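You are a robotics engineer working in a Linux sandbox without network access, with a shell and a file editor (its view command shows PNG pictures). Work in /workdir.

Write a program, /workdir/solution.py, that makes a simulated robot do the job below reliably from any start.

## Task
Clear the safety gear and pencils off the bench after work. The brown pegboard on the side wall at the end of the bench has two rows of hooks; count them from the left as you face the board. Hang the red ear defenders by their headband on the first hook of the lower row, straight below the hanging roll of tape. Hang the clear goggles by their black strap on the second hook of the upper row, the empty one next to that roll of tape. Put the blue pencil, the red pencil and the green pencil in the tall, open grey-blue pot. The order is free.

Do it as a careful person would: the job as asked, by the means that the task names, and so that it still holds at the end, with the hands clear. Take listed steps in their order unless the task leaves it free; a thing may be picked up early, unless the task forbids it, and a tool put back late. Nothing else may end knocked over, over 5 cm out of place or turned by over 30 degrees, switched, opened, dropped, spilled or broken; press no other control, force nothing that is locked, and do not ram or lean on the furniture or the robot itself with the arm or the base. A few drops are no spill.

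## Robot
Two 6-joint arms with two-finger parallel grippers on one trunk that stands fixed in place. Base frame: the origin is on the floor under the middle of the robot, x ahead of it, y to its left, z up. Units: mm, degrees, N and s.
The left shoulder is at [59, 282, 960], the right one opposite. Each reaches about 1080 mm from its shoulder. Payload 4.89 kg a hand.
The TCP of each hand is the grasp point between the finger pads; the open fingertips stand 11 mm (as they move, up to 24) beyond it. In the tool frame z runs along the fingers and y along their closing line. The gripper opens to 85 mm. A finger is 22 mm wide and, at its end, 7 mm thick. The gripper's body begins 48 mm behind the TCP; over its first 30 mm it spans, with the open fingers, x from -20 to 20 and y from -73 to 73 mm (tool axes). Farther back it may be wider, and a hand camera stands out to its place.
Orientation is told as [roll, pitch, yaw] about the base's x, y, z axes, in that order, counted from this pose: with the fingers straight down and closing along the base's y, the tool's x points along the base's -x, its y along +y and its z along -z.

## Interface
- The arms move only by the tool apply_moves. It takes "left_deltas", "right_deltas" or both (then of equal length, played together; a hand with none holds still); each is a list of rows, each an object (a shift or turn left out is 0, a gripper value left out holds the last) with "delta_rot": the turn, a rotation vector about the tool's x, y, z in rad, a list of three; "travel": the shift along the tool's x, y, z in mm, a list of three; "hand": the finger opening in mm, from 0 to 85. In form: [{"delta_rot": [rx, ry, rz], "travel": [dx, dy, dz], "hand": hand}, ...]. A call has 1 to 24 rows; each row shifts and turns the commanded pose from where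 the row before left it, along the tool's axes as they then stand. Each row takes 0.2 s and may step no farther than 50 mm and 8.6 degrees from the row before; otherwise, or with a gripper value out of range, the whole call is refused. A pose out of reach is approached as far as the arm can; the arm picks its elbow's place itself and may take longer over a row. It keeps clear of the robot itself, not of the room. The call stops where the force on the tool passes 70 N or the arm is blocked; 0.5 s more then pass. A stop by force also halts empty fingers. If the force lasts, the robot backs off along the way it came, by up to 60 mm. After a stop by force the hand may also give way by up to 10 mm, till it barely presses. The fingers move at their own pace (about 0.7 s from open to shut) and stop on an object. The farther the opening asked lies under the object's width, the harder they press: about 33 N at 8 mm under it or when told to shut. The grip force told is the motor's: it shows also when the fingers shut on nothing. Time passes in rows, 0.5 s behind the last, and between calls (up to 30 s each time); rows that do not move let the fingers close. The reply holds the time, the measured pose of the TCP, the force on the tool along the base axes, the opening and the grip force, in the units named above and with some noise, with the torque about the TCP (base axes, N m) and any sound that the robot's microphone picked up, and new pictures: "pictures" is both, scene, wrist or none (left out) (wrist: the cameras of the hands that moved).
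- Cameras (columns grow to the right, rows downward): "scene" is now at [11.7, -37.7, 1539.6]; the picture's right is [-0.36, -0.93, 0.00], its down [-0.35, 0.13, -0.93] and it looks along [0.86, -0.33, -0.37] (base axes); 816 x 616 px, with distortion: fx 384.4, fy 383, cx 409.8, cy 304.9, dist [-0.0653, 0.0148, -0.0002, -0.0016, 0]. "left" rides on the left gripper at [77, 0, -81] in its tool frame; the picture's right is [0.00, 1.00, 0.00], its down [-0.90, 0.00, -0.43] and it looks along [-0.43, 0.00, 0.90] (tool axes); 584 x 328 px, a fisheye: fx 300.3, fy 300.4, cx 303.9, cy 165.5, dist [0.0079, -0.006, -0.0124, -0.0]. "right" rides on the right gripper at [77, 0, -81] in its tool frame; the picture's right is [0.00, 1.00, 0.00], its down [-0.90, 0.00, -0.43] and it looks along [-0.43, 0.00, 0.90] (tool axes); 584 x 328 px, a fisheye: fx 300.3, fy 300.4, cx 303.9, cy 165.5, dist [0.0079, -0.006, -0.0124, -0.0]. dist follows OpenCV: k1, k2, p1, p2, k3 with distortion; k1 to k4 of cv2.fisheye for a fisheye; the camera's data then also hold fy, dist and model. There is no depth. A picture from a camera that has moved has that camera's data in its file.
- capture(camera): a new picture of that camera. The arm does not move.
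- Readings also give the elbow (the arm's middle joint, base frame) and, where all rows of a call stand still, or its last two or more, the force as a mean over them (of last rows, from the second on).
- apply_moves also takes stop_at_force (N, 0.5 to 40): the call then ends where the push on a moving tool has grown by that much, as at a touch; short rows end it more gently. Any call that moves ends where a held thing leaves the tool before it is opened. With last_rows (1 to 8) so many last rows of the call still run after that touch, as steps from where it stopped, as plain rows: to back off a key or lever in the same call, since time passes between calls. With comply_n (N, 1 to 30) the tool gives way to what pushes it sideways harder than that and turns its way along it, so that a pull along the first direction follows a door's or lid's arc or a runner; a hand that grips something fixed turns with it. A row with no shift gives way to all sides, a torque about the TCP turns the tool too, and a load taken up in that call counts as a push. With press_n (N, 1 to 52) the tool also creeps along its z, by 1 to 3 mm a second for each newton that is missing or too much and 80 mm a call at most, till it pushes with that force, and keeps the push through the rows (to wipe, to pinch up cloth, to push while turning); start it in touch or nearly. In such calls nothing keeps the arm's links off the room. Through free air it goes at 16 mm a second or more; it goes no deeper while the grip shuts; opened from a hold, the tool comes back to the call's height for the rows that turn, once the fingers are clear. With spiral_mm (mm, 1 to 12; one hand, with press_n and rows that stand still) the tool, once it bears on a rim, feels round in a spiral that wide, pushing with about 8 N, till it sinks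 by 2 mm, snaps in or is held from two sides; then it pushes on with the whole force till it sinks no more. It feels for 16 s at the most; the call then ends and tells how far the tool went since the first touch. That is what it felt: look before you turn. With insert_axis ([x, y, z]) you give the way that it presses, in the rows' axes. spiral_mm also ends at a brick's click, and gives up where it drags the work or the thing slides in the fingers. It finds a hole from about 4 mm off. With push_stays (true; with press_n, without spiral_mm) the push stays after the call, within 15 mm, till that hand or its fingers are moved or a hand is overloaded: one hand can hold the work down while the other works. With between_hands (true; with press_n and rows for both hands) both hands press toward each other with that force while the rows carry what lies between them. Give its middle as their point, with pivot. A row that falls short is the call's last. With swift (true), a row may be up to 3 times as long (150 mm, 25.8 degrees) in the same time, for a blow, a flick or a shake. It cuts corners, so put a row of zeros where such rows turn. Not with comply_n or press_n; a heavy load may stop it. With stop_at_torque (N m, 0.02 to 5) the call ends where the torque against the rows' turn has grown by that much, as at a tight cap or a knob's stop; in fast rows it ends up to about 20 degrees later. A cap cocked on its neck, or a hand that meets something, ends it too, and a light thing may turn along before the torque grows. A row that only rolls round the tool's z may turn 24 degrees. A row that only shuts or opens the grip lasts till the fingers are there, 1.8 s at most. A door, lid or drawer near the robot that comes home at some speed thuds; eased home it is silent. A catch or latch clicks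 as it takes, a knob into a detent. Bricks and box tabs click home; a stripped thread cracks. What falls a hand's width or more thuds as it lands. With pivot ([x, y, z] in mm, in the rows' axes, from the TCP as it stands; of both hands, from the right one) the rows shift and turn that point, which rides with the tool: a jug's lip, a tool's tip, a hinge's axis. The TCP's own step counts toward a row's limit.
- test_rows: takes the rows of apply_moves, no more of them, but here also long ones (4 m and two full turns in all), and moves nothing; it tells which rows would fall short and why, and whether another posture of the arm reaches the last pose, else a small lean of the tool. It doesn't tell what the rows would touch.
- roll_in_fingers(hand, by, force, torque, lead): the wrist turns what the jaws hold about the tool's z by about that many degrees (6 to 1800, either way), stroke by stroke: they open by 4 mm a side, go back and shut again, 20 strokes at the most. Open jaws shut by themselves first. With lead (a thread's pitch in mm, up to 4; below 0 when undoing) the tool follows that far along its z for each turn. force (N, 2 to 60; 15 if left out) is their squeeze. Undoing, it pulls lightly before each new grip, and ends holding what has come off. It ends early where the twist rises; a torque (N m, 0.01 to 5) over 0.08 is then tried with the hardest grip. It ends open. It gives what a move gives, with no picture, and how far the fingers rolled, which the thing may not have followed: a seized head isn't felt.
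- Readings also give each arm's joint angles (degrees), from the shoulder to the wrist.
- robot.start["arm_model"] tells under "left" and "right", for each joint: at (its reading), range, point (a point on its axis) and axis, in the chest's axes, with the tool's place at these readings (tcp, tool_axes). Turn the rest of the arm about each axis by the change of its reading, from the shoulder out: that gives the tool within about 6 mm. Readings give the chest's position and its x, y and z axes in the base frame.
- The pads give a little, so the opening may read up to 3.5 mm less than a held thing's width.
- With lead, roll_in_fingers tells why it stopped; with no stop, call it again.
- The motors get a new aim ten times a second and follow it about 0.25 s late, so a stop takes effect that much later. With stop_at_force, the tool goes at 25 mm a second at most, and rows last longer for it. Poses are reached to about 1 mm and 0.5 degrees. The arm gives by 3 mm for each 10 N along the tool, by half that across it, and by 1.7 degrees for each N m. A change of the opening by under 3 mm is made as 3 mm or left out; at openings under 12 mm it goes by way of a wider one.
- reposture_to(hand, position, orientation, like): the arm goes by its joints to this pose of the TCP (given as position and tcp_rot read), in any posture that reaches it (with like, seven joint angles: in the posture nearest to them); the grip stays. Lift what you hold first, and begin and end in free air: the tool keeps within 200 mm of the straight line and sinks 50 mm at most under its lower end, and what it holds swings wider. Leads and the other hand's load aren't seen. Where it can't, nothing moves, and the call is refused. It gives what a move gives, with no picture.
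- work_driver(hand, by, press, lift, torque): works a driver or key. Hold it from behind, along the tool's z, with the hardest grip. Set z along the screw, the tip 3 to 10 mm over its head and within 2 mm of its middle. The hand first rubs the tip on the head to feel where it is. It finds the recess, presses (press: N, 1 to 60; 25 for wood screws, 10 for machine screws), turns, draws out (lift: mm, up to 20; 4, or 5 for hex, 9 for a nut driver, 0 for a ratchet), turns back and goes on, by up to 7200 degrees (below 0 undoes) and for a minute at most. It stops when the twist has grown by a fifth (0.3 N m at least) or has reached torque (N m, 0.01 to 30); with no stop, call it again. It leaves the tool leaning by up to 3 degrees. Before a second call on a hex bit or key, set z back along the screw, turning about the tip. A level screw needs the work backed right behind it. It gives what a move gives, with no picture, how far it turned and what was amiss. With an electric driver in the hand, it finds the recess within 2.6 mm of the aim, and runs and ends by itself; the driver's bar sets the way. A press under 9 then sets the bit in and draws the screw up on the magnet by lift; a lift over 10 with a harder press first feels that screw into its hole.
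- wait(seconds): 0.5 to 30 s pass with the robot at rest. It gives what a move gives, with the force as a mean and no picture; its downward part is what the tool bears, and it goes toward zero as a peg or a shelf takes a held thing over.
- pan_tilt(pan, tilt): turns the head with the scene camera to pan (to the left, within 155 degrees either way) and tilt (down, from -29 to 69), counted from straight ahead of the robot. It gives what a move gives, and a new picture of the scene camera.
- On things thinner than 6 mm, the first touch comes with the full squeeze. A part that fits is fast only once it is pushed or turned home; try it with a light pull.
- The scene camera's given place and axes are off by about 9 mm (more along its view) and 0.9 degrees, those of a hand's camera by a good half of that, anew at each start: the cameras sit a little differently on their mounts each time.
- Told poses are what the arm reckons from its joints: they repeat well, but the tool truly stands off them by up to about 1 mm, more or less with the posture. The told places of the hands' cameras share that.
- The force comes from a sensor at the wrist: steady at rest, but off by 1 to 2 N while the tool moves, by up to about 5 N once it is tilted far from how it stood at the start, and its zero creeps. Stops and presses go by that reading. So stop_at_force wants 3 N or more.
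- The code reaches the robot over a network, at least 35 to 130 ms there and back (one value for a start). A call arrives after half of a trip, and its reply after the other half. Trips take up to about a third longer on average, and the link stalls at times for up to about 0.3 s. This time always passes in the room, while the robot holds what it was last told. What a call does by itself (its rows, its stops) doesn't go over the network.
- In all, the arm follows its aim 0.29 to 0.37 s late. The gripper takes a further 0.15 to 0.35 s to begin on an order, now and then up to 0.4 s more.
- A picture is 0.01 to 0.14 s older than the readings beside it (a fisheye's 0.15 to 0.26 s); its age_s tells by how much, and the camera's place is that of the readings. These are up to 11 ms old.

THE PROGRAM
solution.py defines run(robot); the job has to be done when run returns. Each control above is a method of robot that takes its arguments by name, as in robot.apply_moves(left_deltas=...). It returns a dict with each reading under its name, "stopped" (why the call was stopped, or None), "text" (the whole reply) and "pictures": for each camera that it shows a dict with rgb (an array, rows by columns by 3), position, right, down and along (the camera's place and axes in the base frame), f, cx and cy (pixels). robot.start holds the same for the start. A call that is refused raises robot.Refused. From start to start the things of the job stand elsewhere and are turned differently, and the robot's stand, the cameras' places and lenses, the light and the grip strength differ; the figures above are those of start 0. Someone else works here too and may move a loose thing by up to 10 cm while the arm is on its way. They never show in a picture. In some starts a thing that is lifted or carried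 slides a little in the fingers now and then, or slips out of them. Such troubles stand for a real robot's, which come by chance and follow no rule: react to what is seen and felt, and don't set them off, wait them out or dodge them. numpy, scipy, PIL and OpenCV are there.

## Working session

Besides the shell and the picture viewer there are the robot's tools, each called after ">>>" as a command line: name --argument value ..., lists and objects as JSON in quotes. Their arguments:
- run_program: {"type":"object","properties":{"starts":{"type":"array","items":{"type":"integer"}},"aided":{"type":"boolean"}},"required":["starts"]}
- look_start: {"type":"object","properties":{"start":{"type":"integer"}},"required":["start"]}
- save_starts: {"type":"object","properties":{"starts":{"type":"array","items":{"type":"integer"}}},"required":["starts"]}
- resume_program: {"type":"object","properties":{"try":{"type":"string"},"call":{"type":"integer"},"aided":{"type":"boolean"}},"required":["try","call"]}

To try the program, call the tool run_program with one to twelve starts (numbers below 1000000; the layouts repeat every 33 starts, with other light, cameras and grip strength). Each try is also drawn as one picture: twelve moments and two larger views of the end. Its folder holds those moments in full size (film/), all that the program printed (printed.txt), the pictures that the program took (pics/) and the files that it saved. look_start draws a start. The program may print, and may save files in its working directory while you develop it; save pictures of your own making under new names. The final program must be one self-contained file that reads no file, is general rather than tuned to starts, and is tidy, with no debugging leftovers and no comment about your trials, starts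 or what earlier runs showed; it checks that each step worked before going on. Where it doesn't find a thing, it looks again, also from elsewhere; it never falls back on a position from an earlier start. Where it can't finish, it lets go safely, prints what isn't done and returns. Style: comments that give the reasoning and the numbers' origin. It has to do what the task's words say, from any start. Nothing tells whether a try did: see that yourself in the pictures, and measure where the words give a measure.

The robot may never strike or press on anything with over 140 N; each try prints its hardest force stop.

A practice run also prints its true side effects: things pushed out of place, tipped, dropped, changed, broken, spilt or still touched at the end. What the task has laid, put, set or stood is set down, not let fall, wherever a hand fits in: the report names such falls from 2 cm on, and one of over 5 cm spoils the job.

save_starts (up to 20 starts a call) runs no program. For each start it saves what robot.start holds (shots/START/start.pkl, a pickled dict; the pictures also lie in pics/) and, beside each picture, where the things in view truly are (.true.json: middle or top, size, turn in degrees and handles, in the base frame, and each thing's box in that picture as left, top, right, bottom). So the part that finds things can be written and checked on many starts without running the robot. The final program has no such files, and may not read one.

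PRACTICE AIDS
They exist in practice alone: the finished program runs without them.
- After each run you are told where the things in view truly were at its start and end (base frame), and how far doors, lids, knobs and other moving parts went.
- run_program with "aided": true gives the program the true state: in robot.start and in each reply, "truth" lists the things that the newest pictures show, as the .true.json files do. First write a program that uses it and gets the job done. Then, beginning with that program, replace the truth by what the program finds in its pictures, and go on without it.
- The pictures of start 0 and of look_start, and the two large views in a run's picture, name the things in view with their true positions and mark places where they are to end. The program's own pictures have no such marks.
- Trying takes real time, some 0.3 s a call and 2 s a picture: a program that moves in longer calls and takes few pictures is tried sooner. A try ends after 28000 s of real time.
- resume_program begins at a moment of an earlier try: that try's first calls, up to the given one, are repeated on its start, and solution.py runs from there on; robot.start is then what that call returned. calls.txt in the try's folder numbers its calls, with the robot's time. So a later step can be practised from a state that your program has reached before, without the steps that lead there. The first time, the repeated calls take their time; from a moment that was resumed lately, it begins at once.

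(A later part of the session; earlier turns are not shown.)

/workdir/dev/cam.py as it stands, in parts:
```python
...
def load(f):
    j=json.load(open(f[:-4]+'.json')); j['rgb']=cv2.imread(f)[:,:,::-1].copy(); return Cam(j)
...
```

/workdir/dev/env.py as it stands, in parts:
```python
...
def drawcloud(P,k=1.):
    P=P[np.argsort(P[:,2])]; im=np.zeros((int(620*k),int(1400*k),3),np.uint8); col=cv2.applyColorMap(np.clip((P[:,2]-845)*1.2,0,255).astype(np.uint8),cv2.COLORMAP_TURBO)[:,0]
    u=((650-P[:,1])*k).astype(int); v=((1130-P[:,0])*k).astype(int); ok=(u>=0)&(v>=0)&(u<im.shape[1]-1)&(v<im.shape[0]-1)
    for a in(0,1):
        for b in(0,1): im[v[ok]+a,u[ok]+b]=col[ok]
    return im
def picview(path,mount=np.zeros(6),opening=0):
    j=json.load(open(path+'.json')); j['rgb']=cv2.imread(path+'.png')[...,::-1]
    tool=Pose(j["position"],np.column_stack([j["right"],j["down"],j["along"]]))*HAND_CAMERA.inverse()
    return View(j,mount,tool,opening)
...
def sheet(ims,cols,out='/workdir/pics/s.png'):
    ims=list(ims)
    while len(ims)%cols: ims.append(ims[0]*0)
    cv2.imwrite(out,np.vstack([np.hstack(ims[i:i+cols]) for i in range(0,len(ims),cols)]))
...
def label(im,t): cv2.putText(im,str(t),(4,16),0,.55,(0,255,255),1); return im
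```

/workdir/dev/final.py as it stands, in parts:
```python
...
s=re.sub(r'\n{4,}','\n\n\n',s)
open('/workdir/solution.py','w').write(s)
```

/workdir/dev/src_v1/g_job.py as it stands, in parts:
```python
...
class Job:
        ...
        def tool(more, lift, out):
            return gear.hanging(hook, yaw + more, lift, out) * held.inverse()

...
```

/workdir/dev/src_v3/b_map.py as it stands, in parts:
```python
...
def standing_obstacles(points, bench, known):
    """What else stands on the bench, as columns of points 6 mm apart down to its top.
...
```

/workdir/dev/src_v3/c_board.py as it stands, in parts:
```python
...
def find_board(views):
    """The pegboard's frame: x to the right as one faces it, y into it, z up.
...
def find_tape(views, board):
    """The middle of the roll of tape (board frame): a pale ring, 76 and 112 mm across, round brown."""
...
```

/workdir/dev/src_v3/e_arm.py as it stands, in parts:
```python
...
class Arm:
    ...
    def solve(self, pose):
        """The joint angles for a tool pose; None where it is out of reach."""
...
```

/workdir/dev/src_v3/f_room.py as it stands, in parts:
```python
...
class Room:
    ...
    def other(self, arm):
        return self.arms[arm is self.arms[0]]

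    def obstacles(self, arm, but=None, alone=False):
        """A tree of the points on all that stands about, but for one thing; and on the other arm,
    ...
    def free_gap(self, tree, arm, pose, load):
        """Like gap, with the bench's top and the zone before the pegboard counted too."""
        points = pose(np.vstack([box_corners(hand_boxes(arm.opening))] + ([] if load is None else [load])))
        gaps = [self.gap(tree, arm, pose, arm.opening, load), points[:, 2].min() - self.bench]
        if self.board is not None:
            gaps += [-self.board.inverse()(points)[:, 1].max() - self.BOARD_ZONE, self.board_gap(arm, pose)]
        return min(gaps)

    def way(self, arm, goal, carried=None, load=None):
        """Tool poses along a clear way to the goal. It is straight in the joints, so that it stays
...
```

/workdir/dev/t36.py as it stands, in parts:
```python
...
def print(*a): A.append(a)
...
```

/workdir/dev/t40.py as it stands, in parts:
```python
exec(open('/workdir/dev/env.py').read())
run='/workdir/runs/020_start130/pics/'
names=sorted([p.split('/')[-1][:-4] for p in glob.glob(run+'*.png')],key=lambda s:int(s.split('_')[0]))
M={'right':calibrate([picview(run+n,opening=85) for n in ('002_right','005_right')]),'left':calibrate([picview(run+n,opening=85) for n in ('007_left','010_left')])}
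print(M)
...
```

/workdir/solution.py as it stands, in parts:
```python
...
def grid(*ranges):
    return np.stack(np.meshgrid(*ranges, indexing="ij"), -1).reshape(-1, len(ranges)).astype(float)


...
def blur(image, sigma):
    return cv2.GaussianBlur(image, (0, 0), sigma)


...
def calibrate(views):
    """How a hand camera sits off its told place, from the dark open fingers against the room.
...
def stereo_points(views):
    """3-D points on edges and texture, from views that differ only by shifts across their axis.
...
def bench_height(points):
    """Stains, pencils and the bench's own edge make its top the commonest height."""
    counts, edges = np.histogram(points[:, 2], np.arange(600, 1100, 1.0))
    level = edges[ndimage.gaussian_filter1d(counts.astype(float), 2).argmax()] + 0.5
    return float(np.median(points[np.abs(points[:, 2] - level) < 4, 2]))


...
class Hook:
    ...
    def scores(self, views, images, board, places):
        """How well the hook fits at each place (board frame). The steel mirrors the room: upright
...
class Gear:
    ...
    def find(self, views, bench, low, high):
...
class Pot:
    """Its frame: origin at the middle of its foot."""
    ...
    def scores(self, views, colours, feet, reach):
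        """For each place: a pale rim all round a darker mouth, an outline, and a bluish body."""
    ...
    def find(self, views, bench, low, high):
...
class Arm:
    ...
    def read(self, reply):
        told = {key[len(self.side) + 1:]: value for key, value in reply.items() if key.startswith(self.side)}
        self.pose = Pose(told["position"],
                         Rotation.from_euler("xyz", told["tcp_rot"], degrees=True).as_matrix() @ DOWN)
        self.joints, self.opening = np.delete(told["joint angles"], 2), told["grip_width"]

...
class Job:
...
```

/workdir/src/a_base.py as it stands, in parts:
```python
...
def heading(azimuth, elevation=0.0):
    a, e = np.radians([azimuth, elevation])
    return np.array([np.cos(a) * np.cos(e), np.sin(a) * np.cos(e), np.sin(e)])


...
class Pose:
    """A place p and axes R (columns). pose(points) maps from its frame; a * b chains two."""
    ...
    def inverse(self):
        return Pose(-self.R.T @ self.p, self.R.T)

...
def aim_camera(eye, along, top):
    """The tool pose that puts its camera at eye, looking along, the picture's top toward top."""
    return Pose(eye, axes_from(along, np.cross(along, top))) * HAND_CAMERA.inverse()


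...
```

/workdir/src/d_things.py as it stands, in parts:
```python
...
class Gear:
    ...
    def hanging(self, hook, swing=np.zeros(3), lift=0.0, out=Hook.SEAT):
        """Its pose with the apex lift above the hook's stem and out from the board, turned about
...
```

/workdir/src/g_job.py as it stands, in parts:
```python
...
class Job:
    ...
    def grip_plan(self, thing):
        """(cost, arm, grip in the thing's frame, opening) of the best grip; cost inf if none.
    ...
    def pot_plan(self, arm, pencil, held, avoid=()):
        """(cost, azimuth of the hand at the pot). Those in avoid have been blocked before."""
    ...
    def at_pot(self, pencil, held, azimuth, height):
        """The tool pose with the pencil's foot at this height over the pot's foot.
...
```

View /workdir/pics/s.png

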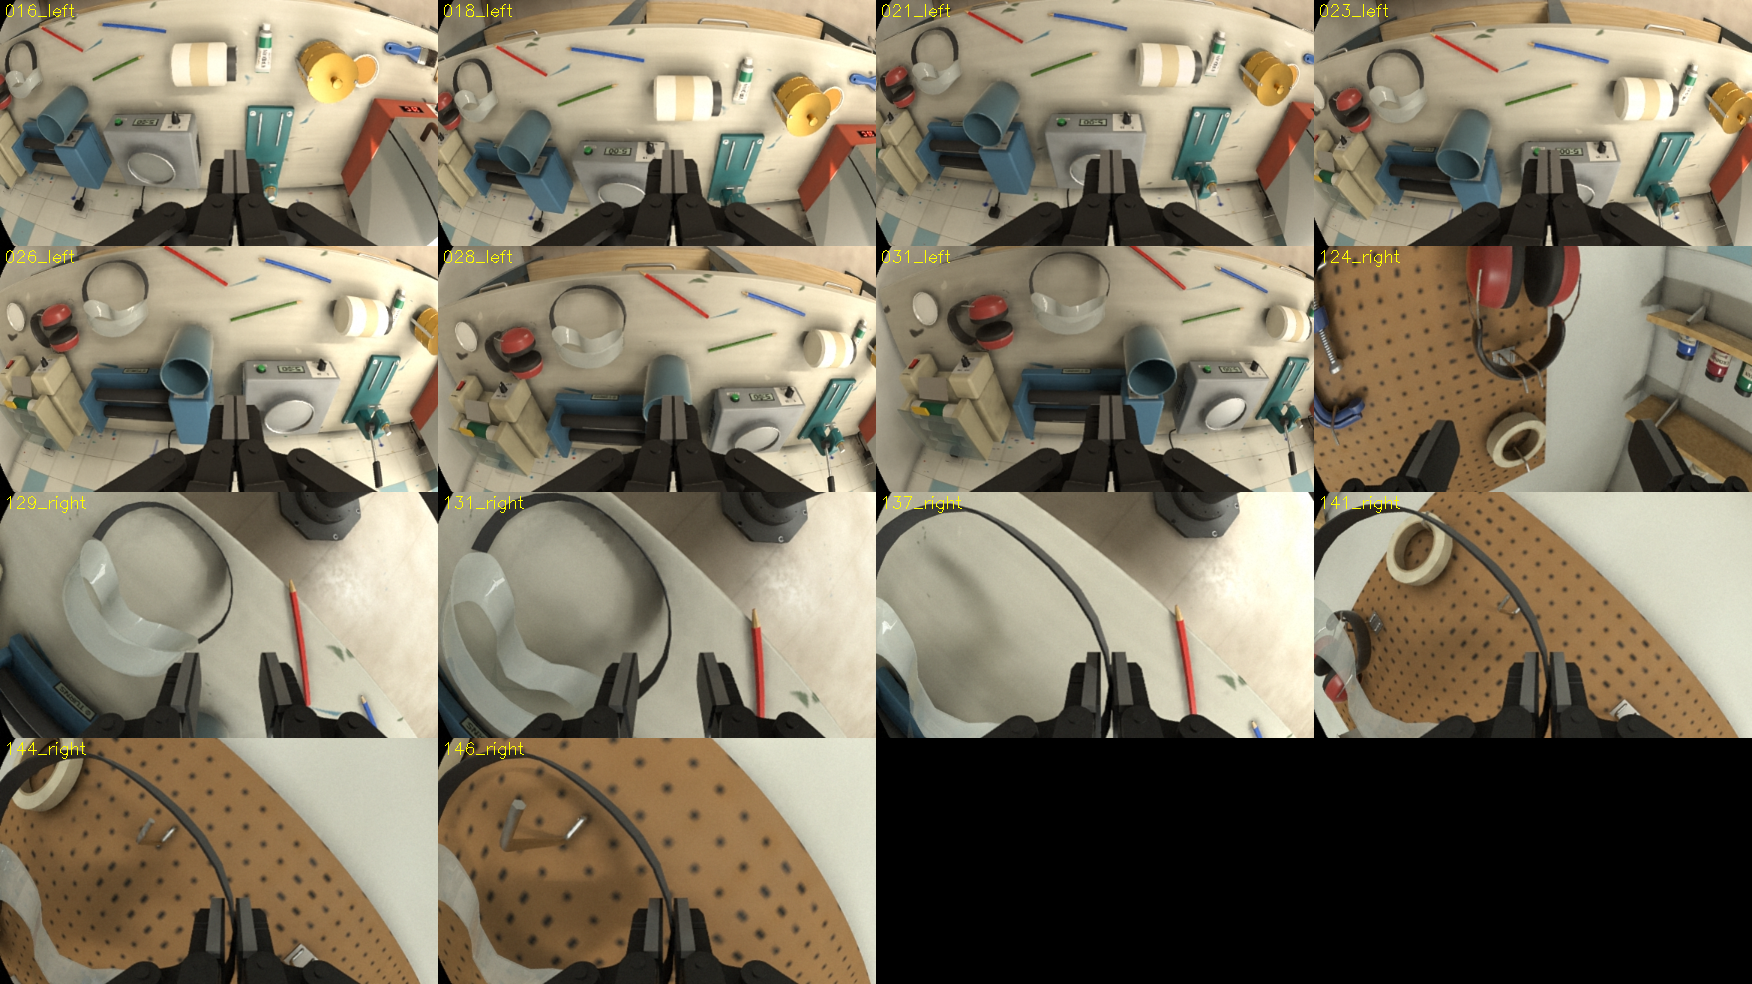

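```bash
cd /workdir && cat dev/plan.py; cat dev/wrap.py; sed -n 150,190p runs/020_start130/calls.txt | tr '\n' ';'
```

```text
exec(open('/workdir/dev/env.py').read())
class FR:
    def __init__(s,st): s.start=st
B=np.column_stack([-X,-Y,Z])
def shift(s):
    h=[t for t in truth(s) if 'top second' in t['name']][0]['top']; return np.array([h[0],h[1],0.])
def setup(s):
    st=pickle.load(open(f'/workdir/shots/{s%33}/start.pkl','rb')); J=Job(FR(st)); T=truth(s); get=lambda n:[t for t in T if n in t['name']]
    hk=np.array(get('top second')[0]['top'])+[0,-50,-7]
    J.room.bench=850; J.room.board=Pose(hk,B)
    for g,n,ap,h in zip(J.hooks,('ear','gogg'),(88,78),(hk+[177.8,0,-203.2],hk)):
        t=get(n)[0]; g.pose=standing_at([*t['centre'][:2],850,t['yaw']+90])*Pose([ap,0,0],np.eye(3)); J.hooks[g].pose=Pose(h,B)
    J.pot.pose=standing_at([*get('pot')[0]['centre'][:2],850,0])
    for p,t in zip(J.pencils,get('pencil')): p.pose=standing_at([*t['centre'][:2],853.6,t['yaw']])*Pose([-87.5,0,0],np.eye(3))
    own=sorted(glob.glob(f'/workdir/runs/*_start{s}/fixed.npy'))
    J.room.fixed=np.load(own[-1]).astype(float) if own else pickle.load(open('/workdir/dev/obst10.pkl','rb'))-shift(10)+shift(s)
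    return J
def put(arm,pose): arm.pose=pose; arm.joints=arm.solve(pose)
if __name__=='__main__':
  for s in map(int,sys.argv[1:]) if sys.argv[1:] else range(33):
    J=setup(s); t0=time.time(); out=f'{s:2d}'; J.room.front=shift(s)[0]+80
    for a in J.arms: put(a,Pose(a.mirror@[380,-430,1250],DOWN)); a.opening=8
    goods=list(J.todo); W=list(goods)
    while W:
        W.sort(key=lambda t:J.grip_plan(t)[0]+(0,1,4,4,4)[goods.index(t)]); p=W.pop(0)
        c,a,G,o=J.grip_plan(p)
        if p in J.hooks:
            g=p
            if G is None: out+=f' | {g.name} NONE'; continue
            hc,yaw=J.hang_plan(g,G.inverse()); out+=f' | {g.name[:3]} {c:.1f} w{yaw.astype(int)} y{G.p[1]:.0f}'
            try:
                w=J.room.way(J.right,(g.pose*G).backed(140)); put(J.right,(g.pose*G).shifted(90*Z))
                w2=J.room.way(J.right,J.at_hook(g,G.inverse(),yaw,0),g,G.inverse()(g.points))
            except Failed as e: out+=' !!'+str(e)
            g.pose=g.hanging(J.hooks[g]); put(J.right,Pose([380,-430,1250],DOWN)); J.todo.remove(g); continue
        if G is None:
            try: c,a,G,sh=J.rake_plan(p); out+=f' | RAKE {a.side[0]} {c:.1f} {G.p.round()} x{G.R[:,0].round(1)} {sh[:2].round()}'; p.pose=p.pushed(G.p[0],p.pose.R.T@sh); c,a,G,o=J.grip_plan(p)
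            except Failed: pass
        if G is None: out+=' | pencil NONE'; continue
        try: pc,az=J.pot_plan(a,p,G.inverse())
        except Failed as e: pc,az=np.inf,0
        out+=f' | {a.side[0]} {c:.1f} x{G.p[0]:.0f} az{az:.0f}'; p.pose=None; J.todo.remove(p)
        put(a,J.at_pot(p,G.inverse(),az,200)); w=J.room.other(a); foot=J.pot.pose.p; k=0
        for off in (85,100,70,115):
            for d in (340,400):
                e=foot+d*heading(az-w.mirror[1,1]*off)+330*Z
                try: J.room.way(w,aim_camera(e,foot+200*Z-e,-Z)); k+=1
                except Failed: pass
                if k>=2: break
            if k>=2: break
        if k<2: out+=f' WATCH{k}'
        put(a,Pose(a.mirror@[380,-430,1250],DOWN))
    rim=J.pot.pose(140*Z); a=J.right if rim[1]<-60 else J.left
    out+=' top '+''.join('1' if a.solve(aim_camera(e,rim-e,-X)) is not None else '0' for e in [rim-260*heading(z,-e) for e in (50,38) for z in (0,-25,25)])
    print(out,f'{time.time()-t0:.0f}s',flush=True)


_run=run
def run(robot):
    import pickle,builtins,sys,traceback
    global print
    log=open('log.txt','w'); rec={}; n=[0]
    def print(*a):
        s=' '.join(map(str,a)); log.write(f'[{n[0]}] '+s.split('; the commanded')[0]+'\n'); log.flush()
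        if not s.startswith('   '): builtins.print(f'[{n[0]}]',s[:150])
    class P:
        start=robot.start; Refused=robot.Refused
        def __getattr__(s,k):
            def f(**kw):
                r=getattr(robot,k)(**kw); n[0]+=1
                st=[x.name for x in traceback.extract_stack()[:-1] if x.filename==__file__ or 'solution' in x.filename]
                rec[n[0]]=dict({a:b for a,b in r.items() if a!='pictures'},kw=kw,stack=st)
                return r
            return f
    look=Arm.look
    def look2(self):
        v=look(self); rec[n[0]]['view']=(self.side,self.mount,self.pose.p,self.pose.R,self.opening); return v
    Arm.look=look2
    sv=Job.survey
    def sv2(self):
        sv(self); np.save('fixed.npy',self.room.fixed.astype(np.float32))
    Job.survey=sv2
    for cls,name in((Gear,'held_fit'),(Gear,'refit'),(Gear,'hangs_on'),(Pencil,'held_fit'),(Pencil,'refit')):
        def wrap(fn,name):
            def g(self,*a):
                pk=lambda x:(x.p,x.R) if isinstance(x,Pose) else (x.pose.p,x.pose.R) if isinstance(x,Hook) else None
                d=rec[n[0]].setdefault('fit',dict(name=self.name,fn=name,pose=pk(self.pose),args=[pk(x) for x in a]))
                r=fn(self,*a); d['out']=pk(r); d['after']=pk(self.pose); return r
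            return g
        setattr(cls,name,wrap(getattr(cls,name),name))
    try: _run(P())
    finally: pickle.dump(rec,open('rec.pkl','wb'))
150 420.6 s apply_moves;151 424.5 s apply_moves;152 425.4 s apply_moves;153 427.2 s apply_moves;154 428.1 s apply_moves;155 430.8 s apply_moves;156 431.6 s apply_moves;157 435.6 s apply_moves;158 436.5 s apply_moves;159 438.6 s apply_moves;160 439.4 s apply_moves;161 441.7 s apply_moves;162 442.6 s apply_moves;163 444.5 s apply_moves;164 445.3 s apply_moves;165 448.0 s apply_moves;166 448.9 s apply_moves;167 450.8 s apply_moves;168 451.6 s apply_moves;169 455.4 s apply_moves;170 456.2 s apply_moves;171 459.5 s apply_moves;172 463.8 s apply_moves;173 464.7 s apply_moves;174 469.1 s apply_moves;175 470.0 s apply_moves;176 473.0 s apply_moves;177 475.1 s apply_moves;178 476.3 s apply_moves;179 478.0 s apply_moves;180 481.3 s apply_moves;181 486.9 s apply_moves;182 490.5 s apply_moves;183 492.1 s apply_moves;184 493.3 s apply_moves;185 498.9 s apply_moves;186 502.5 s apply_moves;187 508.0 s apply_moves;188 509.3 s apply_moves;189 510.9 s apply_moves;190 514.0 s apply_moves;
```

```bash
cd /workdir && cat > dev/t41.py <<'EOF'
exec(open('/workdir/dev/env.py').read())
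run='/workdir/runs/020_start130/pics/'
M={'right':calibrate([picview(run+n,opening=85) for n in ('002_right','005_right')]),'left':calibrate([picview(run+n,opening=85) for n in ('007_left','010_left')])}
names=sorted([p.split('/')[-1][:-4] for p in glob.glob(run+'*.png')],key=lambda s:int(s.split('_')[0]))
def vs(a,b,op=0): return [picview(run+n,M[n.split('_')[1]],op) for n in names if a<=int(n.split('_')[0])<=b]
h=[vs(16,31),vs(36,49)]
P=np.vstack([stereo_points(v) for v in h]); bench=bench_height(P); print(bench)
pot=Pot()
src=open('/workdir/solution.py').read()
for views,ys in zip(h,Job.HALVES):
    low,high=(520, min(ys) - 175), (980, max(ys) + 130)
    pot.pose=None
    print(pot.find(views,bench,low,high), pot.pose and pot.pose.p)
    rough, sharp = ([blur(np.log(v.rgb + 10), sigma) for v in views] for sigma in (1.6, 0.9))
    feet=grid(np.arange(780,820,2),np.arange(-15,30,2),[bench]); s=pot.scores(views,rough,feet,2.5); print('true',s.max(),feet[s.argmax()],pot.scores(views,sharp,feet,1.6).max())
    if pot.pose: print('found',pot.scores(views,rough,pot.pose.p[None],2.5),pot.scores(views,sharp,pot.pose.p[None],1.6))
pickle.dump((P,bench),open('/tmp/p130.pkl','wb'))
cv2.imwrite('/workdir/pics/s.png',drawcloud(P))
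EOF
python dev/t41.py
```

```text
851.4808282288142
   find pot 0.58 0.5 [796.6  13.5]
True [796.63580322  13.51638794 851.48082823]
true 0.5834403266238684 [796.          15.         851.48082823] 0.4939484156616354
found [0.57647202] [0.49948904]
   find pot 0.87 0.85 [803.8   6. ]
True [803.81462097   6.01869965 851.48082823]
true 0.8745590843243465 [802.           5.         851.48082823] 0.8371154637756053
found [0.87710967] [0.84735875]
```

```bash
cd /workdir && cat > dev/t42.py <<'EOF'
exec(open('/workdir/dev/env.py').read())
class FR:
    def __init__(s,st): s.start=st
run='/workdir/runs/020_start130/pics/'
M={'right':calibrate([picview(run+n,opening=85) for n in ('002_right','005_right')]),'left':calibrate([picview(run+n,opening=85) for n in ('007_left','010_left')])}
names=sorted([p.split('/')[-1][:-4] for p in glob.glob(run+'*.png')],key=lambda s:int(s.split('_')[0]))
def vs(a,b,op=0): return [picview(run+n,M[n.split('_')[1]],op) for n in names if a<=int(n.split('_')[0])<=b]
P,bench=pickle.load(open('/tmp/p130.pkl','rb'))
J=Job(FR(pickle.load(open('/workdir/shots/31/start.pkl','rb')))); room=J.room; room.bench=bench
halves=[(v,(520, min(ys) - 175), (980, max(ys) + 130)) for v,ys in zip([vs(16,31),vs(36,49)],Job.HALVES)]
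for thing in room.things:
    print(thing.name,any(J.find(thing, *half) for half in halves[::-1 if thing in J.hooks else 1]),thing.pose and thing.pose.p)
room.fixed = standing_obstacles(P, room.bench,[t.pose(t.points) for t in room.things if t.pose is not None])
F=room.fixed; d=np.linalg.norm(F[:,:2]-[801,7],axis=1); print('near pot',F[d<70][:,2].max() if (d<70).any() else None,(d<70).sum(), d.min())
im=np.vstack([drawcloud(P),drawcloud(F)]); cv2.imwrite('/workdir/pics/s.png',im)
print(F.max(0),F.min(0))
np.save('/tmp/f130.npy',F)
EOF
python dev/t42.py
```

```text
   find ear defenders 0.92 0.46 True
ear defenders True [ 729.33125699 -482.98662528  851.48082823]
   find goggles 0.49 0.71 True
goggles True [ 587.96720843 -152.91369714  851.48082823]
   find pot 0.58 0.5 [796.6  13.5]
pot True [796.63580322  13.51638794 851.48082823]
   find blue pencil 0.3 616.0 247.0 78
   aligned blue pencil 0.64 1.0 0
blue pencil True [631.95472823 323.86185438 855.08082823]
   find red pencil 0.29 612.0 29.0 54
   aligned red pencil 0.96 1.0 0
red pencil True [656.31262327  93.79051297 855.08082823]
   find green pencil 0.29 714.0 173.0 108
   aligned green pencil 0.53 1.0 0
green pencil True [739.43164879  98.72353158 855.08082823]
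near pot 989.4808282288142 324 56.36432050052544
[1230.48075775  920.05074714 1061.48082823] [ 606.48075775 -717.94925286  851.48082823]
```

View /workdir/pics/s.png

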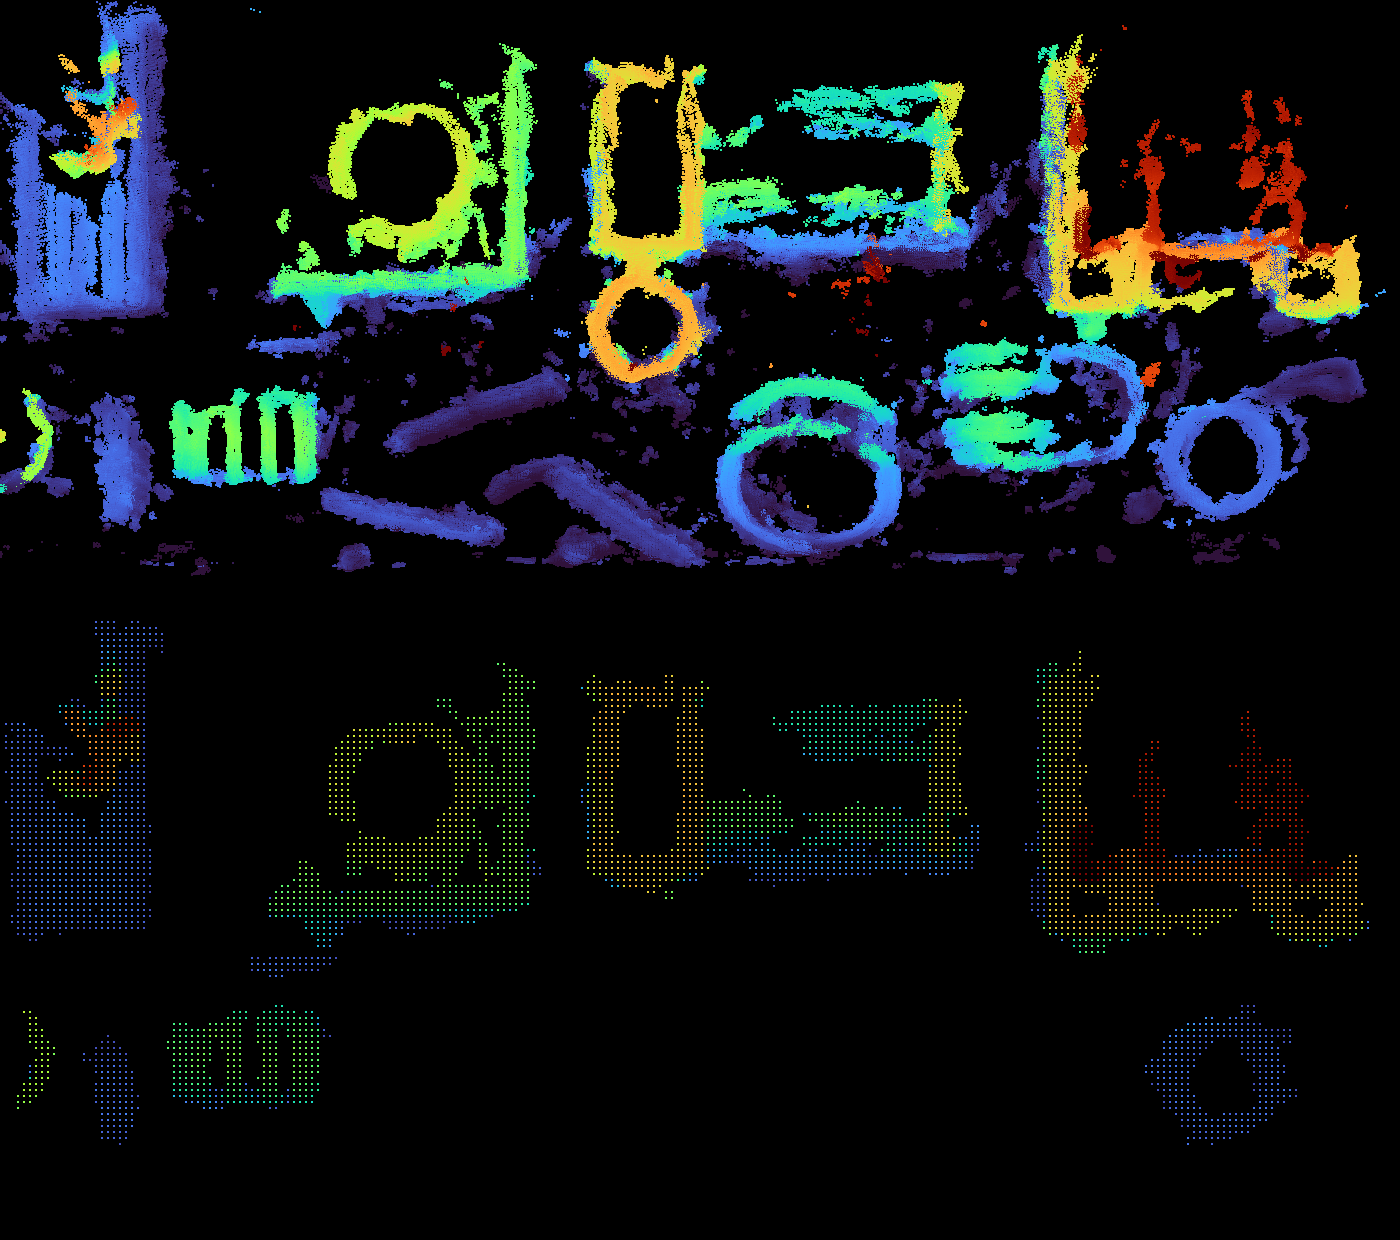

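```bash
cd /workdir && cat > dev/t43.py <<'EOF'
exec(open('/workdir/dev/t42.py').read().split("F=room.fixed")[0])
def put(arm,pose): arm.pose=pose; arm.joints=arm.solve(pose)
far=vs(53,59,85); board=find_board(far); tape=find_tape(far,board); room.board=board; print(board.p,board.R[:,1])
B=board.R; hk=np.array([500,-828,1649.])
for g,h in zip(J.hooks,(hk+[177.8,0,-203.2],hk)):
    J.hooks[g].pose=Pose(h,B); g.pose=g.hanging(J.hooks[g]); J.todo.remove(g)
for a in J.arms: put(a,a.home); a.opening=8
J.right.opening=85
p=J.pencils[1]
c,a,G,o=J.grip_plan(p); print(c,a.side,G.p,o)
pc,az=J.pot_plan(a,p,G.inverse()); print(pc,az)
put(a,J.at_pot(p,G.inverse(),az,200)); print(a.pose.p,a.joints)
w=room.other(a); foot=J.pot.pose.p
for off in (85,100,70,115):
    for d in (340,400):
        e=foot+d*heading(az-w.mirror[1,1]*off)+330*Z
        goal=aim_camera(e,foot+200*Z-e,-Z)
        try: room.way(w,goal); print(off,d,'ok',e.round())
        except Failed as f: print(off,d,f,e.round(),w.solve(goal),room.free_gap(room.obstacles(w),w,goal,None))
for n in ('162_left','164_left'):
    v=picview(run+n,M['left']); print(v.tool.p,v.tool.R.round(2))
EOF
python dev/t43.py
```

```text
   find ear defenders 0.92 0.46 True
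ear defenders True [ 729.33125699 -482.98662528  851.48082823]
   find goggles 0.49 0.71 True
goggles True [ 587.96720843 -152.91369714  851.48082823]
   find pot 0.58 0.5 [796.6  13.5]
pot True [796.63580322  13.51638794 851.48082823]
   find blue pencil 0.3 616.0 247.0 78
   aligned blue pencil 0.64 1.0 0
blue pencil True [631.95472823 323.86185438 855.08082823]
   find red pencil 0.29 612.0 29.0 54
   aligned red pencil 0.96 1.0 0
red pencil True [656.31262327  93.79051297 855.08082823]
   find green pencil 0.29 714.0 173.0 108
   aligned green pencil 0.53 1.0 0
green pencil True [739.43164879  98.72353158 855.08082823]
[ 453.7419922  -830.23577191 1504.37587892] [-0.00511458 -0.99998692  0.        ]
0.8413026404281512 left [12.79394606  0.         21.41833858] 22
0.0 -50.0
[ 824.95408127   -1.56333573 1212.36658342] [ 10.56652851  32.445292    71.49703603 163.98101588  54.53064259
 -18.49484952]
85 340 ok [ 556. -227. 1181.]
85 400 ok [ 514. -269. 1181.]
100 340 ok [ 502. -156. 1181.]
100 400 ok [ 450. -186. 1181.]
70 340 ok [ 627. -281. 1181.]
70 400 ok [ 597. -333. 1181.]
115 340 ok [ 468.  -74. 1181.]
115 400 ok [ 410.  -90. 1181.]
[ 650.41567382   83.82309215 1017.60321707] [[-0.57 -0.82 -0.06]
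 [-0.82  0.57 -0.08]
 [ 0.1  -0.   -0.99]]
[649.81912964  77.93743677 933.30667289] [[-0.57 -0.82 -0.06]
 [-0.82  0.57 -0.08]
 [ 0.1  -0.   -0.99]]
```

```bash
cd /workdir && cat > dev/t40.py <<'EOF'
exec(open('/workdir/dev/env.py').read())
run='/workdir/runs/020_start130/pics/'
names=sorted([p.split('/')[-1][:-4] for p in glob.glob(run+'*.png')],key=lambda s:int(s.split('_')[0]))
ims=[]
sel=[n for n in names if 150<int(n.split('_')[0])<240]
for n in sel:
    v=picview(run+n,np.zeros(6),85); print(n,v.pose.p.round(),v.pose.R[:,2].round(2),json.load(open(run+n+'.json')).keys() if n==sel[0] else '')
    ims.append(label(cv2.resize(v.rgb[...,::-1].astype(np.uint8),None,fx=.6,fy=.6),n))
sheet(ims,5)
EOF
python dev/t40.py; ls runs/020_start130/film; sed -n 190,260p runs/020_start130/calls.txt | cut -d' ' -f1,2 | tr '\n' ';'
```

```text
156_right [ 412. -497. 1567.] [ 0.34 -0.9   0.27] dict_keys(['position', 'right', 'down', 'along', 'f', 'cx', 'cy', 'fy', 'dist', 'model', 'age_s'])
162_left [ 612.   28. 1106.] [ 0.19  0.28 -0.94] 
164_left [ 611.   22. 1022.] [ 0.19  0.28 -0.94] 
185_left [ 517. -105. 1322.] [ 0.61  0.   -0.79] 
187_left [ 463.  -24. 1280.] [ 0.62  0.   -0.79] 
189_left [ 518.   55. 1323.] [ 0.62  0.   -0.79] 
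191_left [ 463.  136. 1279.] [ 0.62  0.   -0.79] 
194_left [ 517.  460. 1321.] [ 0.62 -0.   -0.78] 
196_left [ 464.  370. 1280.] [ 0.61 -0.   -0.79] 
198_left [ 518.  278. 1322.] [ 0.62  0.01 -0.79] 
200_left [ 462.  190. 1280.] [ 0.62  0.   -0.79] 
202_left [ 518.   99. 1322.] [ 0.62  0.   -0.79] 
204_left [ 462.   10. 1280.] [ 0.61 -0.   -0.79] 
206_left [ 518.  -80. 1322.] [ 0.62  0.   -0.79] 
210_left [ 602.   20. 1098.] [ 0.24  0.36 -0.9 ] 
212_left [ 605.   15. 1013.] [ 0.24  0.36 -0.9 ] 
232_left [ 518. -105. 1322.] [ 0.62  0.   -0.79] 
234_left [ 463.  -23. 1280.] [ 0.62  0.   -0.79] 
236_left [ 518.   56. 1322.] [ 0.62  0.   -0.79] 
238_left [ 463.  136. 1280.] [ 0.61  0.   -0.79] 
00_0s.png
01_50s.png
02_123s.png
03_278s.png
04_436s.png
05_671s.png
06_933s.png
07_1147s.png
08_1414s.png
09_1932s.png
10_2381s.png
11_2866s.png
190 514.0;191 515.8;192 520.7;193 521.6;194 525.5;195 526.3;196 528.3;197 529.2;198 532.1;199 532.9;200 537.0;201 537.8;202 540.0;203 540.8;204 543.1;205 543.9;206 545.8;207 546.7;208 549.4;209 550.2;210 552.1;211 553.0;212 556.7;213 557.5;214 564.3;215 566.5;216 569.4;217 570.3;218 572.6;219 573.4;220 575.7;221 576.6;222 578.5;223 579.3;224 582.0;225 582.9;226 584.8;227 585.6;228 591.4;229 596.3;230 597.1;231 599.8;232 600.7;233 603.6;234 604.4;235 606.7;236 607.7;237 610.8;238 611.7;239 618.2;240 619.7;241 624.6;242 625.4;243 628.1;244 629.0;245 631.9;246 632.8;247 635.2;248 636.1;249 638.8;250 639.7;251 641.9;252 643.2;253 648.6;254 654.1;255 655.3;256 656.2;257 660.1;258 660.9;259 662.8;260 663.7;
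```

View /workdir/pics/s.png

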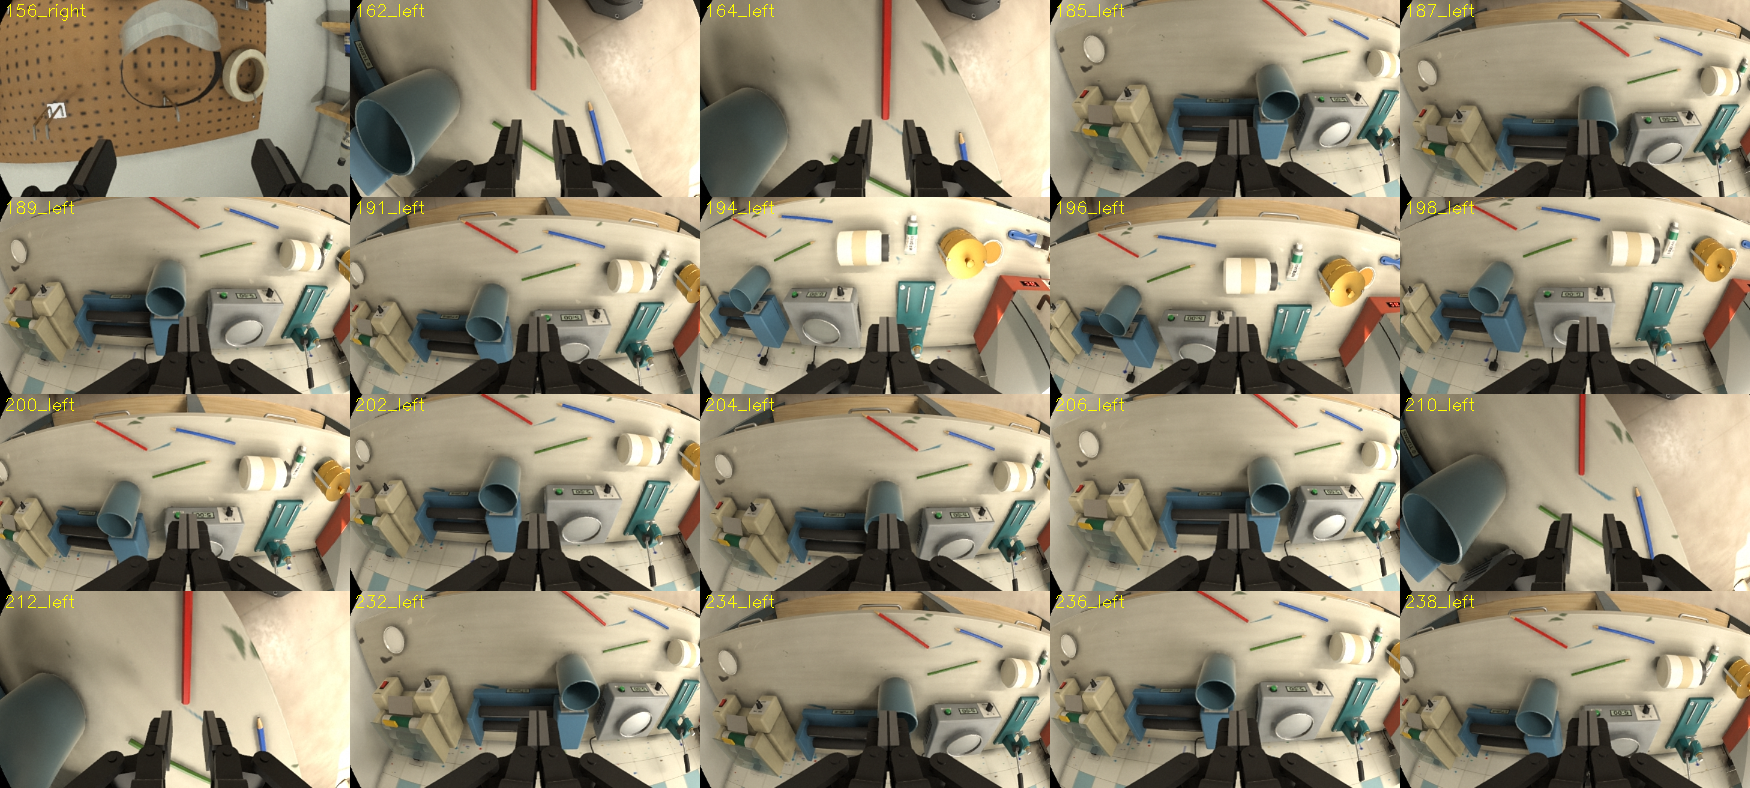

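```bash
cd /workdir && cp solution.py dev/final_020.py && cat > dev/stop.py <<'EOF'

_wp=Job.watch_pot
def wp(self,watcher,azimuth):
    import pickle
    try: return _wp(self,watcher,azimuth)
    except Failed:
        foot,side=self.pot.pose and self.pot.pose.p,-watcher.mirror[1,1]
        pickle.dump(dict(az=azimuth,joints=[a.joints for a in self.arms],poses=[(a.pose.p,a.pose.R) for a in self.arms],op=[a.opening for a in self.arms],
            things=[t.pose and (t.pose.p,t.pose.R) for t in self.room.things],board=(self.room.board.p,self.room.board.R),bench=self.room.bench),open('state.pkl','wb'))
        print('azimuth',azimuth); raise SystemExit
Job.watch_pot=wp
EOF
cat src/*.py dev/stop.py dev/wrap.py > solution.py; grep -n 'print("   ' src/*.py | cut -c1-150
```

```text
src/d_things.py:118:        print("   refit", self.name, round(score, 2), np.round(pose.gap(self.pose), 1))
src/d_things.py:131:        print("   held", self.name, round(score, 2), np.round((view.tool.inverse() * pose).gap(held), 1))
src/d_things.py:140:        print("   hangs", self.name, round(score, 2))
src/d_things.py:180:        print("   find", self.name, round(rough, 2), round(score, 2), there)
src/d_things.py:256:        print("   find pot", round(score.max(), 2), round(top, 2), best.round(1))
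src/d_things.py:380:        print("   aligned", self.name, round(level, 2), round(rows.sum() / (seen & body).sum(), 2), slide)
src/d_things.py:408:        print("   find", self.name, round(score, 2), x, y, yaw)
src/d_things.py:441:        print("   held", self.name, round(score(*best), 2), best)
src/d_things.py:456:        print("   in pot", self.name, round(area), round(np.median(paint[inside > 0]), 2))
src/e_arm.py:99:                print("   stopped:", stopped)
src/g_job.py:103:        print("   bench", round(room.bench, 1), round(room.front))
src/g_job.py:148:        print("   hook", round(score, 2), pose.p.round(1), len(near), rough.p.round(1))
src/g_job.py:326:        print("   reach", thing.name, arm.side, (arm.pose.p - tool.p).round(1), grip.p.round(), opening)
src/g_job.py:336:        print("   width", arm.opening)
src/g_job.py:342:            print("   shift", shift.round())
src/g_job.py:408:            print("   borne", borne, round(arm.pose.p[2] - seat.p[2], 1), swing, drop.round(1))
src/g_job.py:442:            print("   felt", felt, foot.round(1), azimuth)
```

>>> run_program --starts '[130]' --aided true

```text
start 130: the program ran to its end; ended at 421 s after 156 calls; force stops 0; side effects: blunt is still touched; picture: runs/021_start130/film.png
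truly, at the start (base frame, mm): ear defenders middle [722.0, -394.0, 891.0], turned -178.0 degrees; safety goggles middle [662.0, -159.0, 887.0], turned 86.0 degrees; top second tool board hook top [500.0, -778.0, 1656.0], turned -180.0 degrees; worn pencil middle [617.0, 233.0, 854.0], turned -103.0 degrees; blue brush pot middle [801.0, 7.0, 920.0], turned -101.0 degrees; worn pencil middle [608.0, 18.0, 854.0], turned -125.0 degrees; worn pencil middle [715.0, 181.0, 854.0], turned 108.0 degrees; porcelain mill jar middle [700.0, 404.0, 895.0], turned 90.0 degrees
truly, at the end (base frame, mm): ear defenders middle [679.0, -766.0, 1369.0], turned -169.0 degrees; safety goggles middle [502.0, -779.0, 1579.0], turned 178.0 degrees; top second tool board hook top [500.0, -778.0, 1656.0], turned -180.0 degrees; worn pencil middle [617.0, 233.0, 854.0], turned -103.0 degrees; blue brush pot middle [801.0, 7.0, 920.0], turned -101.0 degrees; worn pencil middle [1005.0, 511.0, 1137.0], turned 145.0 degrees; worn pencil middle [715.0, 181.0, 854.0], turned 108.0 degrees; tube crimper lever middle [1052.0, 526.0, 1065.0], turned to -0.0 degrees (shut 0.0, open 80.0); tube crimper ram middle [988.0, 560.0, 956.0], slid to -0.0 (shut 0.0, open 30.0); shaker deck middle [958.0, 250.0, 949.0], slid to 0.0 (shut -4.0, open 4.0); pigment jar middle [1092.0, 257.0, 1494.0], turned -75.0 degrees; sieve shaker timer dial middle [836.0, 325.0, 898.0], turned to 0.0 degrees (shut 0.0, open 60.0); g clamp middle [429.0, -812.0, 1377.0], turned -9.0 degrees; sieve shaker middle [958.0, 250.0, 895.0], turned -90.0 degrees
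truly, parts that move: three roll mill gap dial turns from 0 (shut) to 60 (open) degrees: 0 at the start, 0 to 0 on the way, 0 at the end; front jar roller turns from 0 (shut) to 360 (open) degrees: 0 at the start, 0 to 0 on the way, 0 at the end; feed roller of the mill turns from 0 (shut) to 360 (open) degrees: 0 at the start, 0 to 0 on the way, 0 at the end; back jar roller turns from 0 (shut) to 360 (open) degrees: 0 at the start, 0 to 0 on the way, 0 at the end; three roll mill run switch turns from -7 (shut) to 7 (open) degrees: -7 at the start, -7 to -7 on the way, -7 at the end; roller guard turns from 0 (shut) to 95 (open) degrees: -0 at the start, -0 to -0 on the way, -0 at the end; middle roller of the mill turns from 0 (shut) to 360 (open) degrees: -0 at the start, -0 to -0 on the way, -0 at the end; sieve shaker start button slides from 0 (shut) to 4 (open) mm: -0 at the start, -0 to -0 on the way, -0 at the end
[103] goggles: not where it was last seen
[156] azimuth -35.0
```

```bash
cd /workdir && head -20 runs/021_start130/log.txt; grep -h "find pot" runs/01[6-9]*/log.txt | awk '{print $4,$5}' | sort -n | head -40 | tr '\n' ';'; for f in runs/01[5-9]*/log.txt; do echo -n "$(dirname $f | cut -d/ -f2) "; grep -m1 "find pot" $f; done; cat dev/stats.py | head -30
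```

```text
[38]    bench 851.4 579
[38]    find ear defenders 0.91 0.44 True
[38]    find goggles 0.49 0.71 True
[38]    find pot 0.56 0.44 [977.  517.5]
[38]    find blue pencil 0.29 614.0 245.0 78
[38]    aligned blue pencil 0.64 1.0 2
[38]    find red pencil 0.29 612.0 31.0 54
[38]    aligned red pencil 0.97 1.0 0
[38]    find green pencil 0.29 714.0 173.0 108
[38]    aligned green pencil 0.51 1.0 0
[55]    hook 0.31 [ 676.4 -826.6 1447.7] 5 [ 678.7 -831.3 1450. ]
[65]    hook 0.5 [ 499.1 -829.  1651.5] 4 [ 498.1 -830.4 1654.5]
[70]    refit ear defenders 0.3 [2.3 0.2]
[72]    refit ear defenders 0.36 [3.6 0. ]
[74]    reach ear defenders right [-0.6 -0.4 -0.2] [-24. -46.  29.] 30
[75]    width 10.4
[77]    held ear defenders 0.55 [9.3 4.2]
[83]    held ear defenders 0.64 [5.3 4. ]
[85]    held ear defenders 0.57 [0.5 0.7]
[87]    held ear defenders 0.5 [2.6 2.2]
0.53 0.61;0.55 0.46;0.56 0.5;0.57 0.55;0.58 0.48;0.58 0.55;0.58 0.56;0.59 0.54;0.6 0.48;0.61 0.54;0.61 0.6;0.62 0.49;0.62 0.53;0.62 0.57;0.62 0.58;0.62 0.6;0.62 0.66;0.62 0.67;0.63 0.48;0.63 0.59;0.63 0.61;0.63 0.66;0.64 0.57;0.64 0.58;0.64 0.59;0.64 0.6;0.64 0.6;0.64 0.6;0.64 0.61;0.64 0.61;0.64 0.62;0.64 0.63;0.64 0.64;0.64 0.64;0.65 0.6;0.65 0.6;0.65 0.6;0.65 0.61;0.65 0.64;0.65 0.64;015_start35 [38]    find pot 0.61 0.56 [797.6  22.8]
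015_start47 [38]    find pot 0.7 0.66 [751.8  36.4]
015_start51 [38]    find pot 0.72 0.7 [822.3  82.8]
015_start60 [38]    find pot 0.65 0.67 [759.6 -25.1]
015_start62 [38]    find pot 0.62 0.52 [773.4  -4.2]
015_start63 [38]    find pot 0.59 0.53 [ 767.8 -107. ]
017_start39 [38]    find pot 0.68 0.67 [840.8  32.7]
017_start49 [38]    find pot 0.83 0.81 [694.7 215.7]
017_start56 [38]    find pot 0.66 0.68 [779.3   2.9]
017_start57 [38]    find pot 0.72 0.67 [756.2  49.3]
017_start61 [38]    find pot 0.74 0.74 [769.   75.2]
017_start96 [38]    find pot 0.62 0.57 [ 772.6 -108.4]
018_start37 [38]    find pot 0.64 0.62 [773.5  -1.7]
018_start38 [38]    find pot 0.69 0.71 [832.   42.9]
018_start40 [38]    find pot 0.64 0.63 [779.7   4. ]
018_start41 [38]    find pot 0.64 0.61 [838.2  45.3]
018_start42 [38]    find pot 0.66 0.68 [756.3 -34.5]
018_start44 [38]    find pot 0.61 0.6 [827.5 -45.6]
018_start45 [38]    find pot 0.68 0.69 [755.7  -1.1]
018_start46 [38]    find pot 0.67 0.65 [794.9 -24.8]
018_start48 [38]    find pot 0.69 0.67 [829.6  -5.5]
018_start50 [38]    find pot 0.64 0.64 [800.2  15.2]
018_start52 [38]    find pot 0.66 0.64 [852.1  40. ]
018_start54 [38]    find pot 0.75 0.69 [718.2 -30.4]
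019_start52 [38]    find pot 0.66 0.63 [851.9  40. ]
019_start54 [38]    find pot 0.74 0.68 [718.1 -30.2]
import re,glob,sys,numpy as np,collections
S=collections.defaultdict(list)
for pat in sys.argv[1:]:
  for f in sorted(glob.glob(f'/workdir/runs/{pat}*/log.txt')):
    run=f.split('/')[-2].replace('_start',':')
    for l in open(f):
        n=l.split(']')[0][1:]; t=l.split(']',1)[1].strip(); tag=f'{run}@{n}'
        nums=[float(x) for x in re.findall(r'-?\d+\.?\d*(?:e-?\d+)?',t)]
        w=t.split()
        if w[0]=='find' and w[1] in('ear','goggles'): S[f'find {w[1]} rough {w[-1]}'].append((nums[0],tag)); S[f'find {w[1]} fit {w[-1]}'].append((nums[1],tag))
        elif w[0]=='find' and w[1]=='pot': S['pot mean'].append((round((nums[0]+nums[1])/2,2),tag))
        elif w[0]=='find': S['find '+w[1]+(' yes' if nums[0]>.16 else ' no')].append((nums[0],tag))
        elif w[0] in('refit','held','hangs','hook'): S[w[0]+' '+(w[1] if w[0]!='hook' else '')].append((nums[0],tag))
        elif w[0]=='in': S['inpot '+w[2]].append((nums[0],tag))
        elif w[0]=='borne': S['borne'].append((nums[0],tag))
        elif w[0]=='felt': S['felt '+w[1]].append((nums[2],tag))
        elif w[0]=='reach': S['reach '+('gear' if w[1] in('ear','goggles') else 'pencil')].append((nums[2],tag))
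        elif w[0]=='width': S['width'].append((nums[0],tag))
        elif w[0]=='aligned': S['aligned share'].append((nums[1],tag)); S['aligned level'].append((nums[0],tag))
        elif w[0]=='bench': S['bench'].append((nums[0],tag))
for k in sorted(S):
    v=sorted(S[k]); print(f'{k:26s} n={len(v):3d} lo',' '.join(f'{a}({t})' for a,t in v[:3]),'| med',v[len(v)//2][0],'| hi',' '.join(f'{a}({t})' for a,t in v[-2:]))
```

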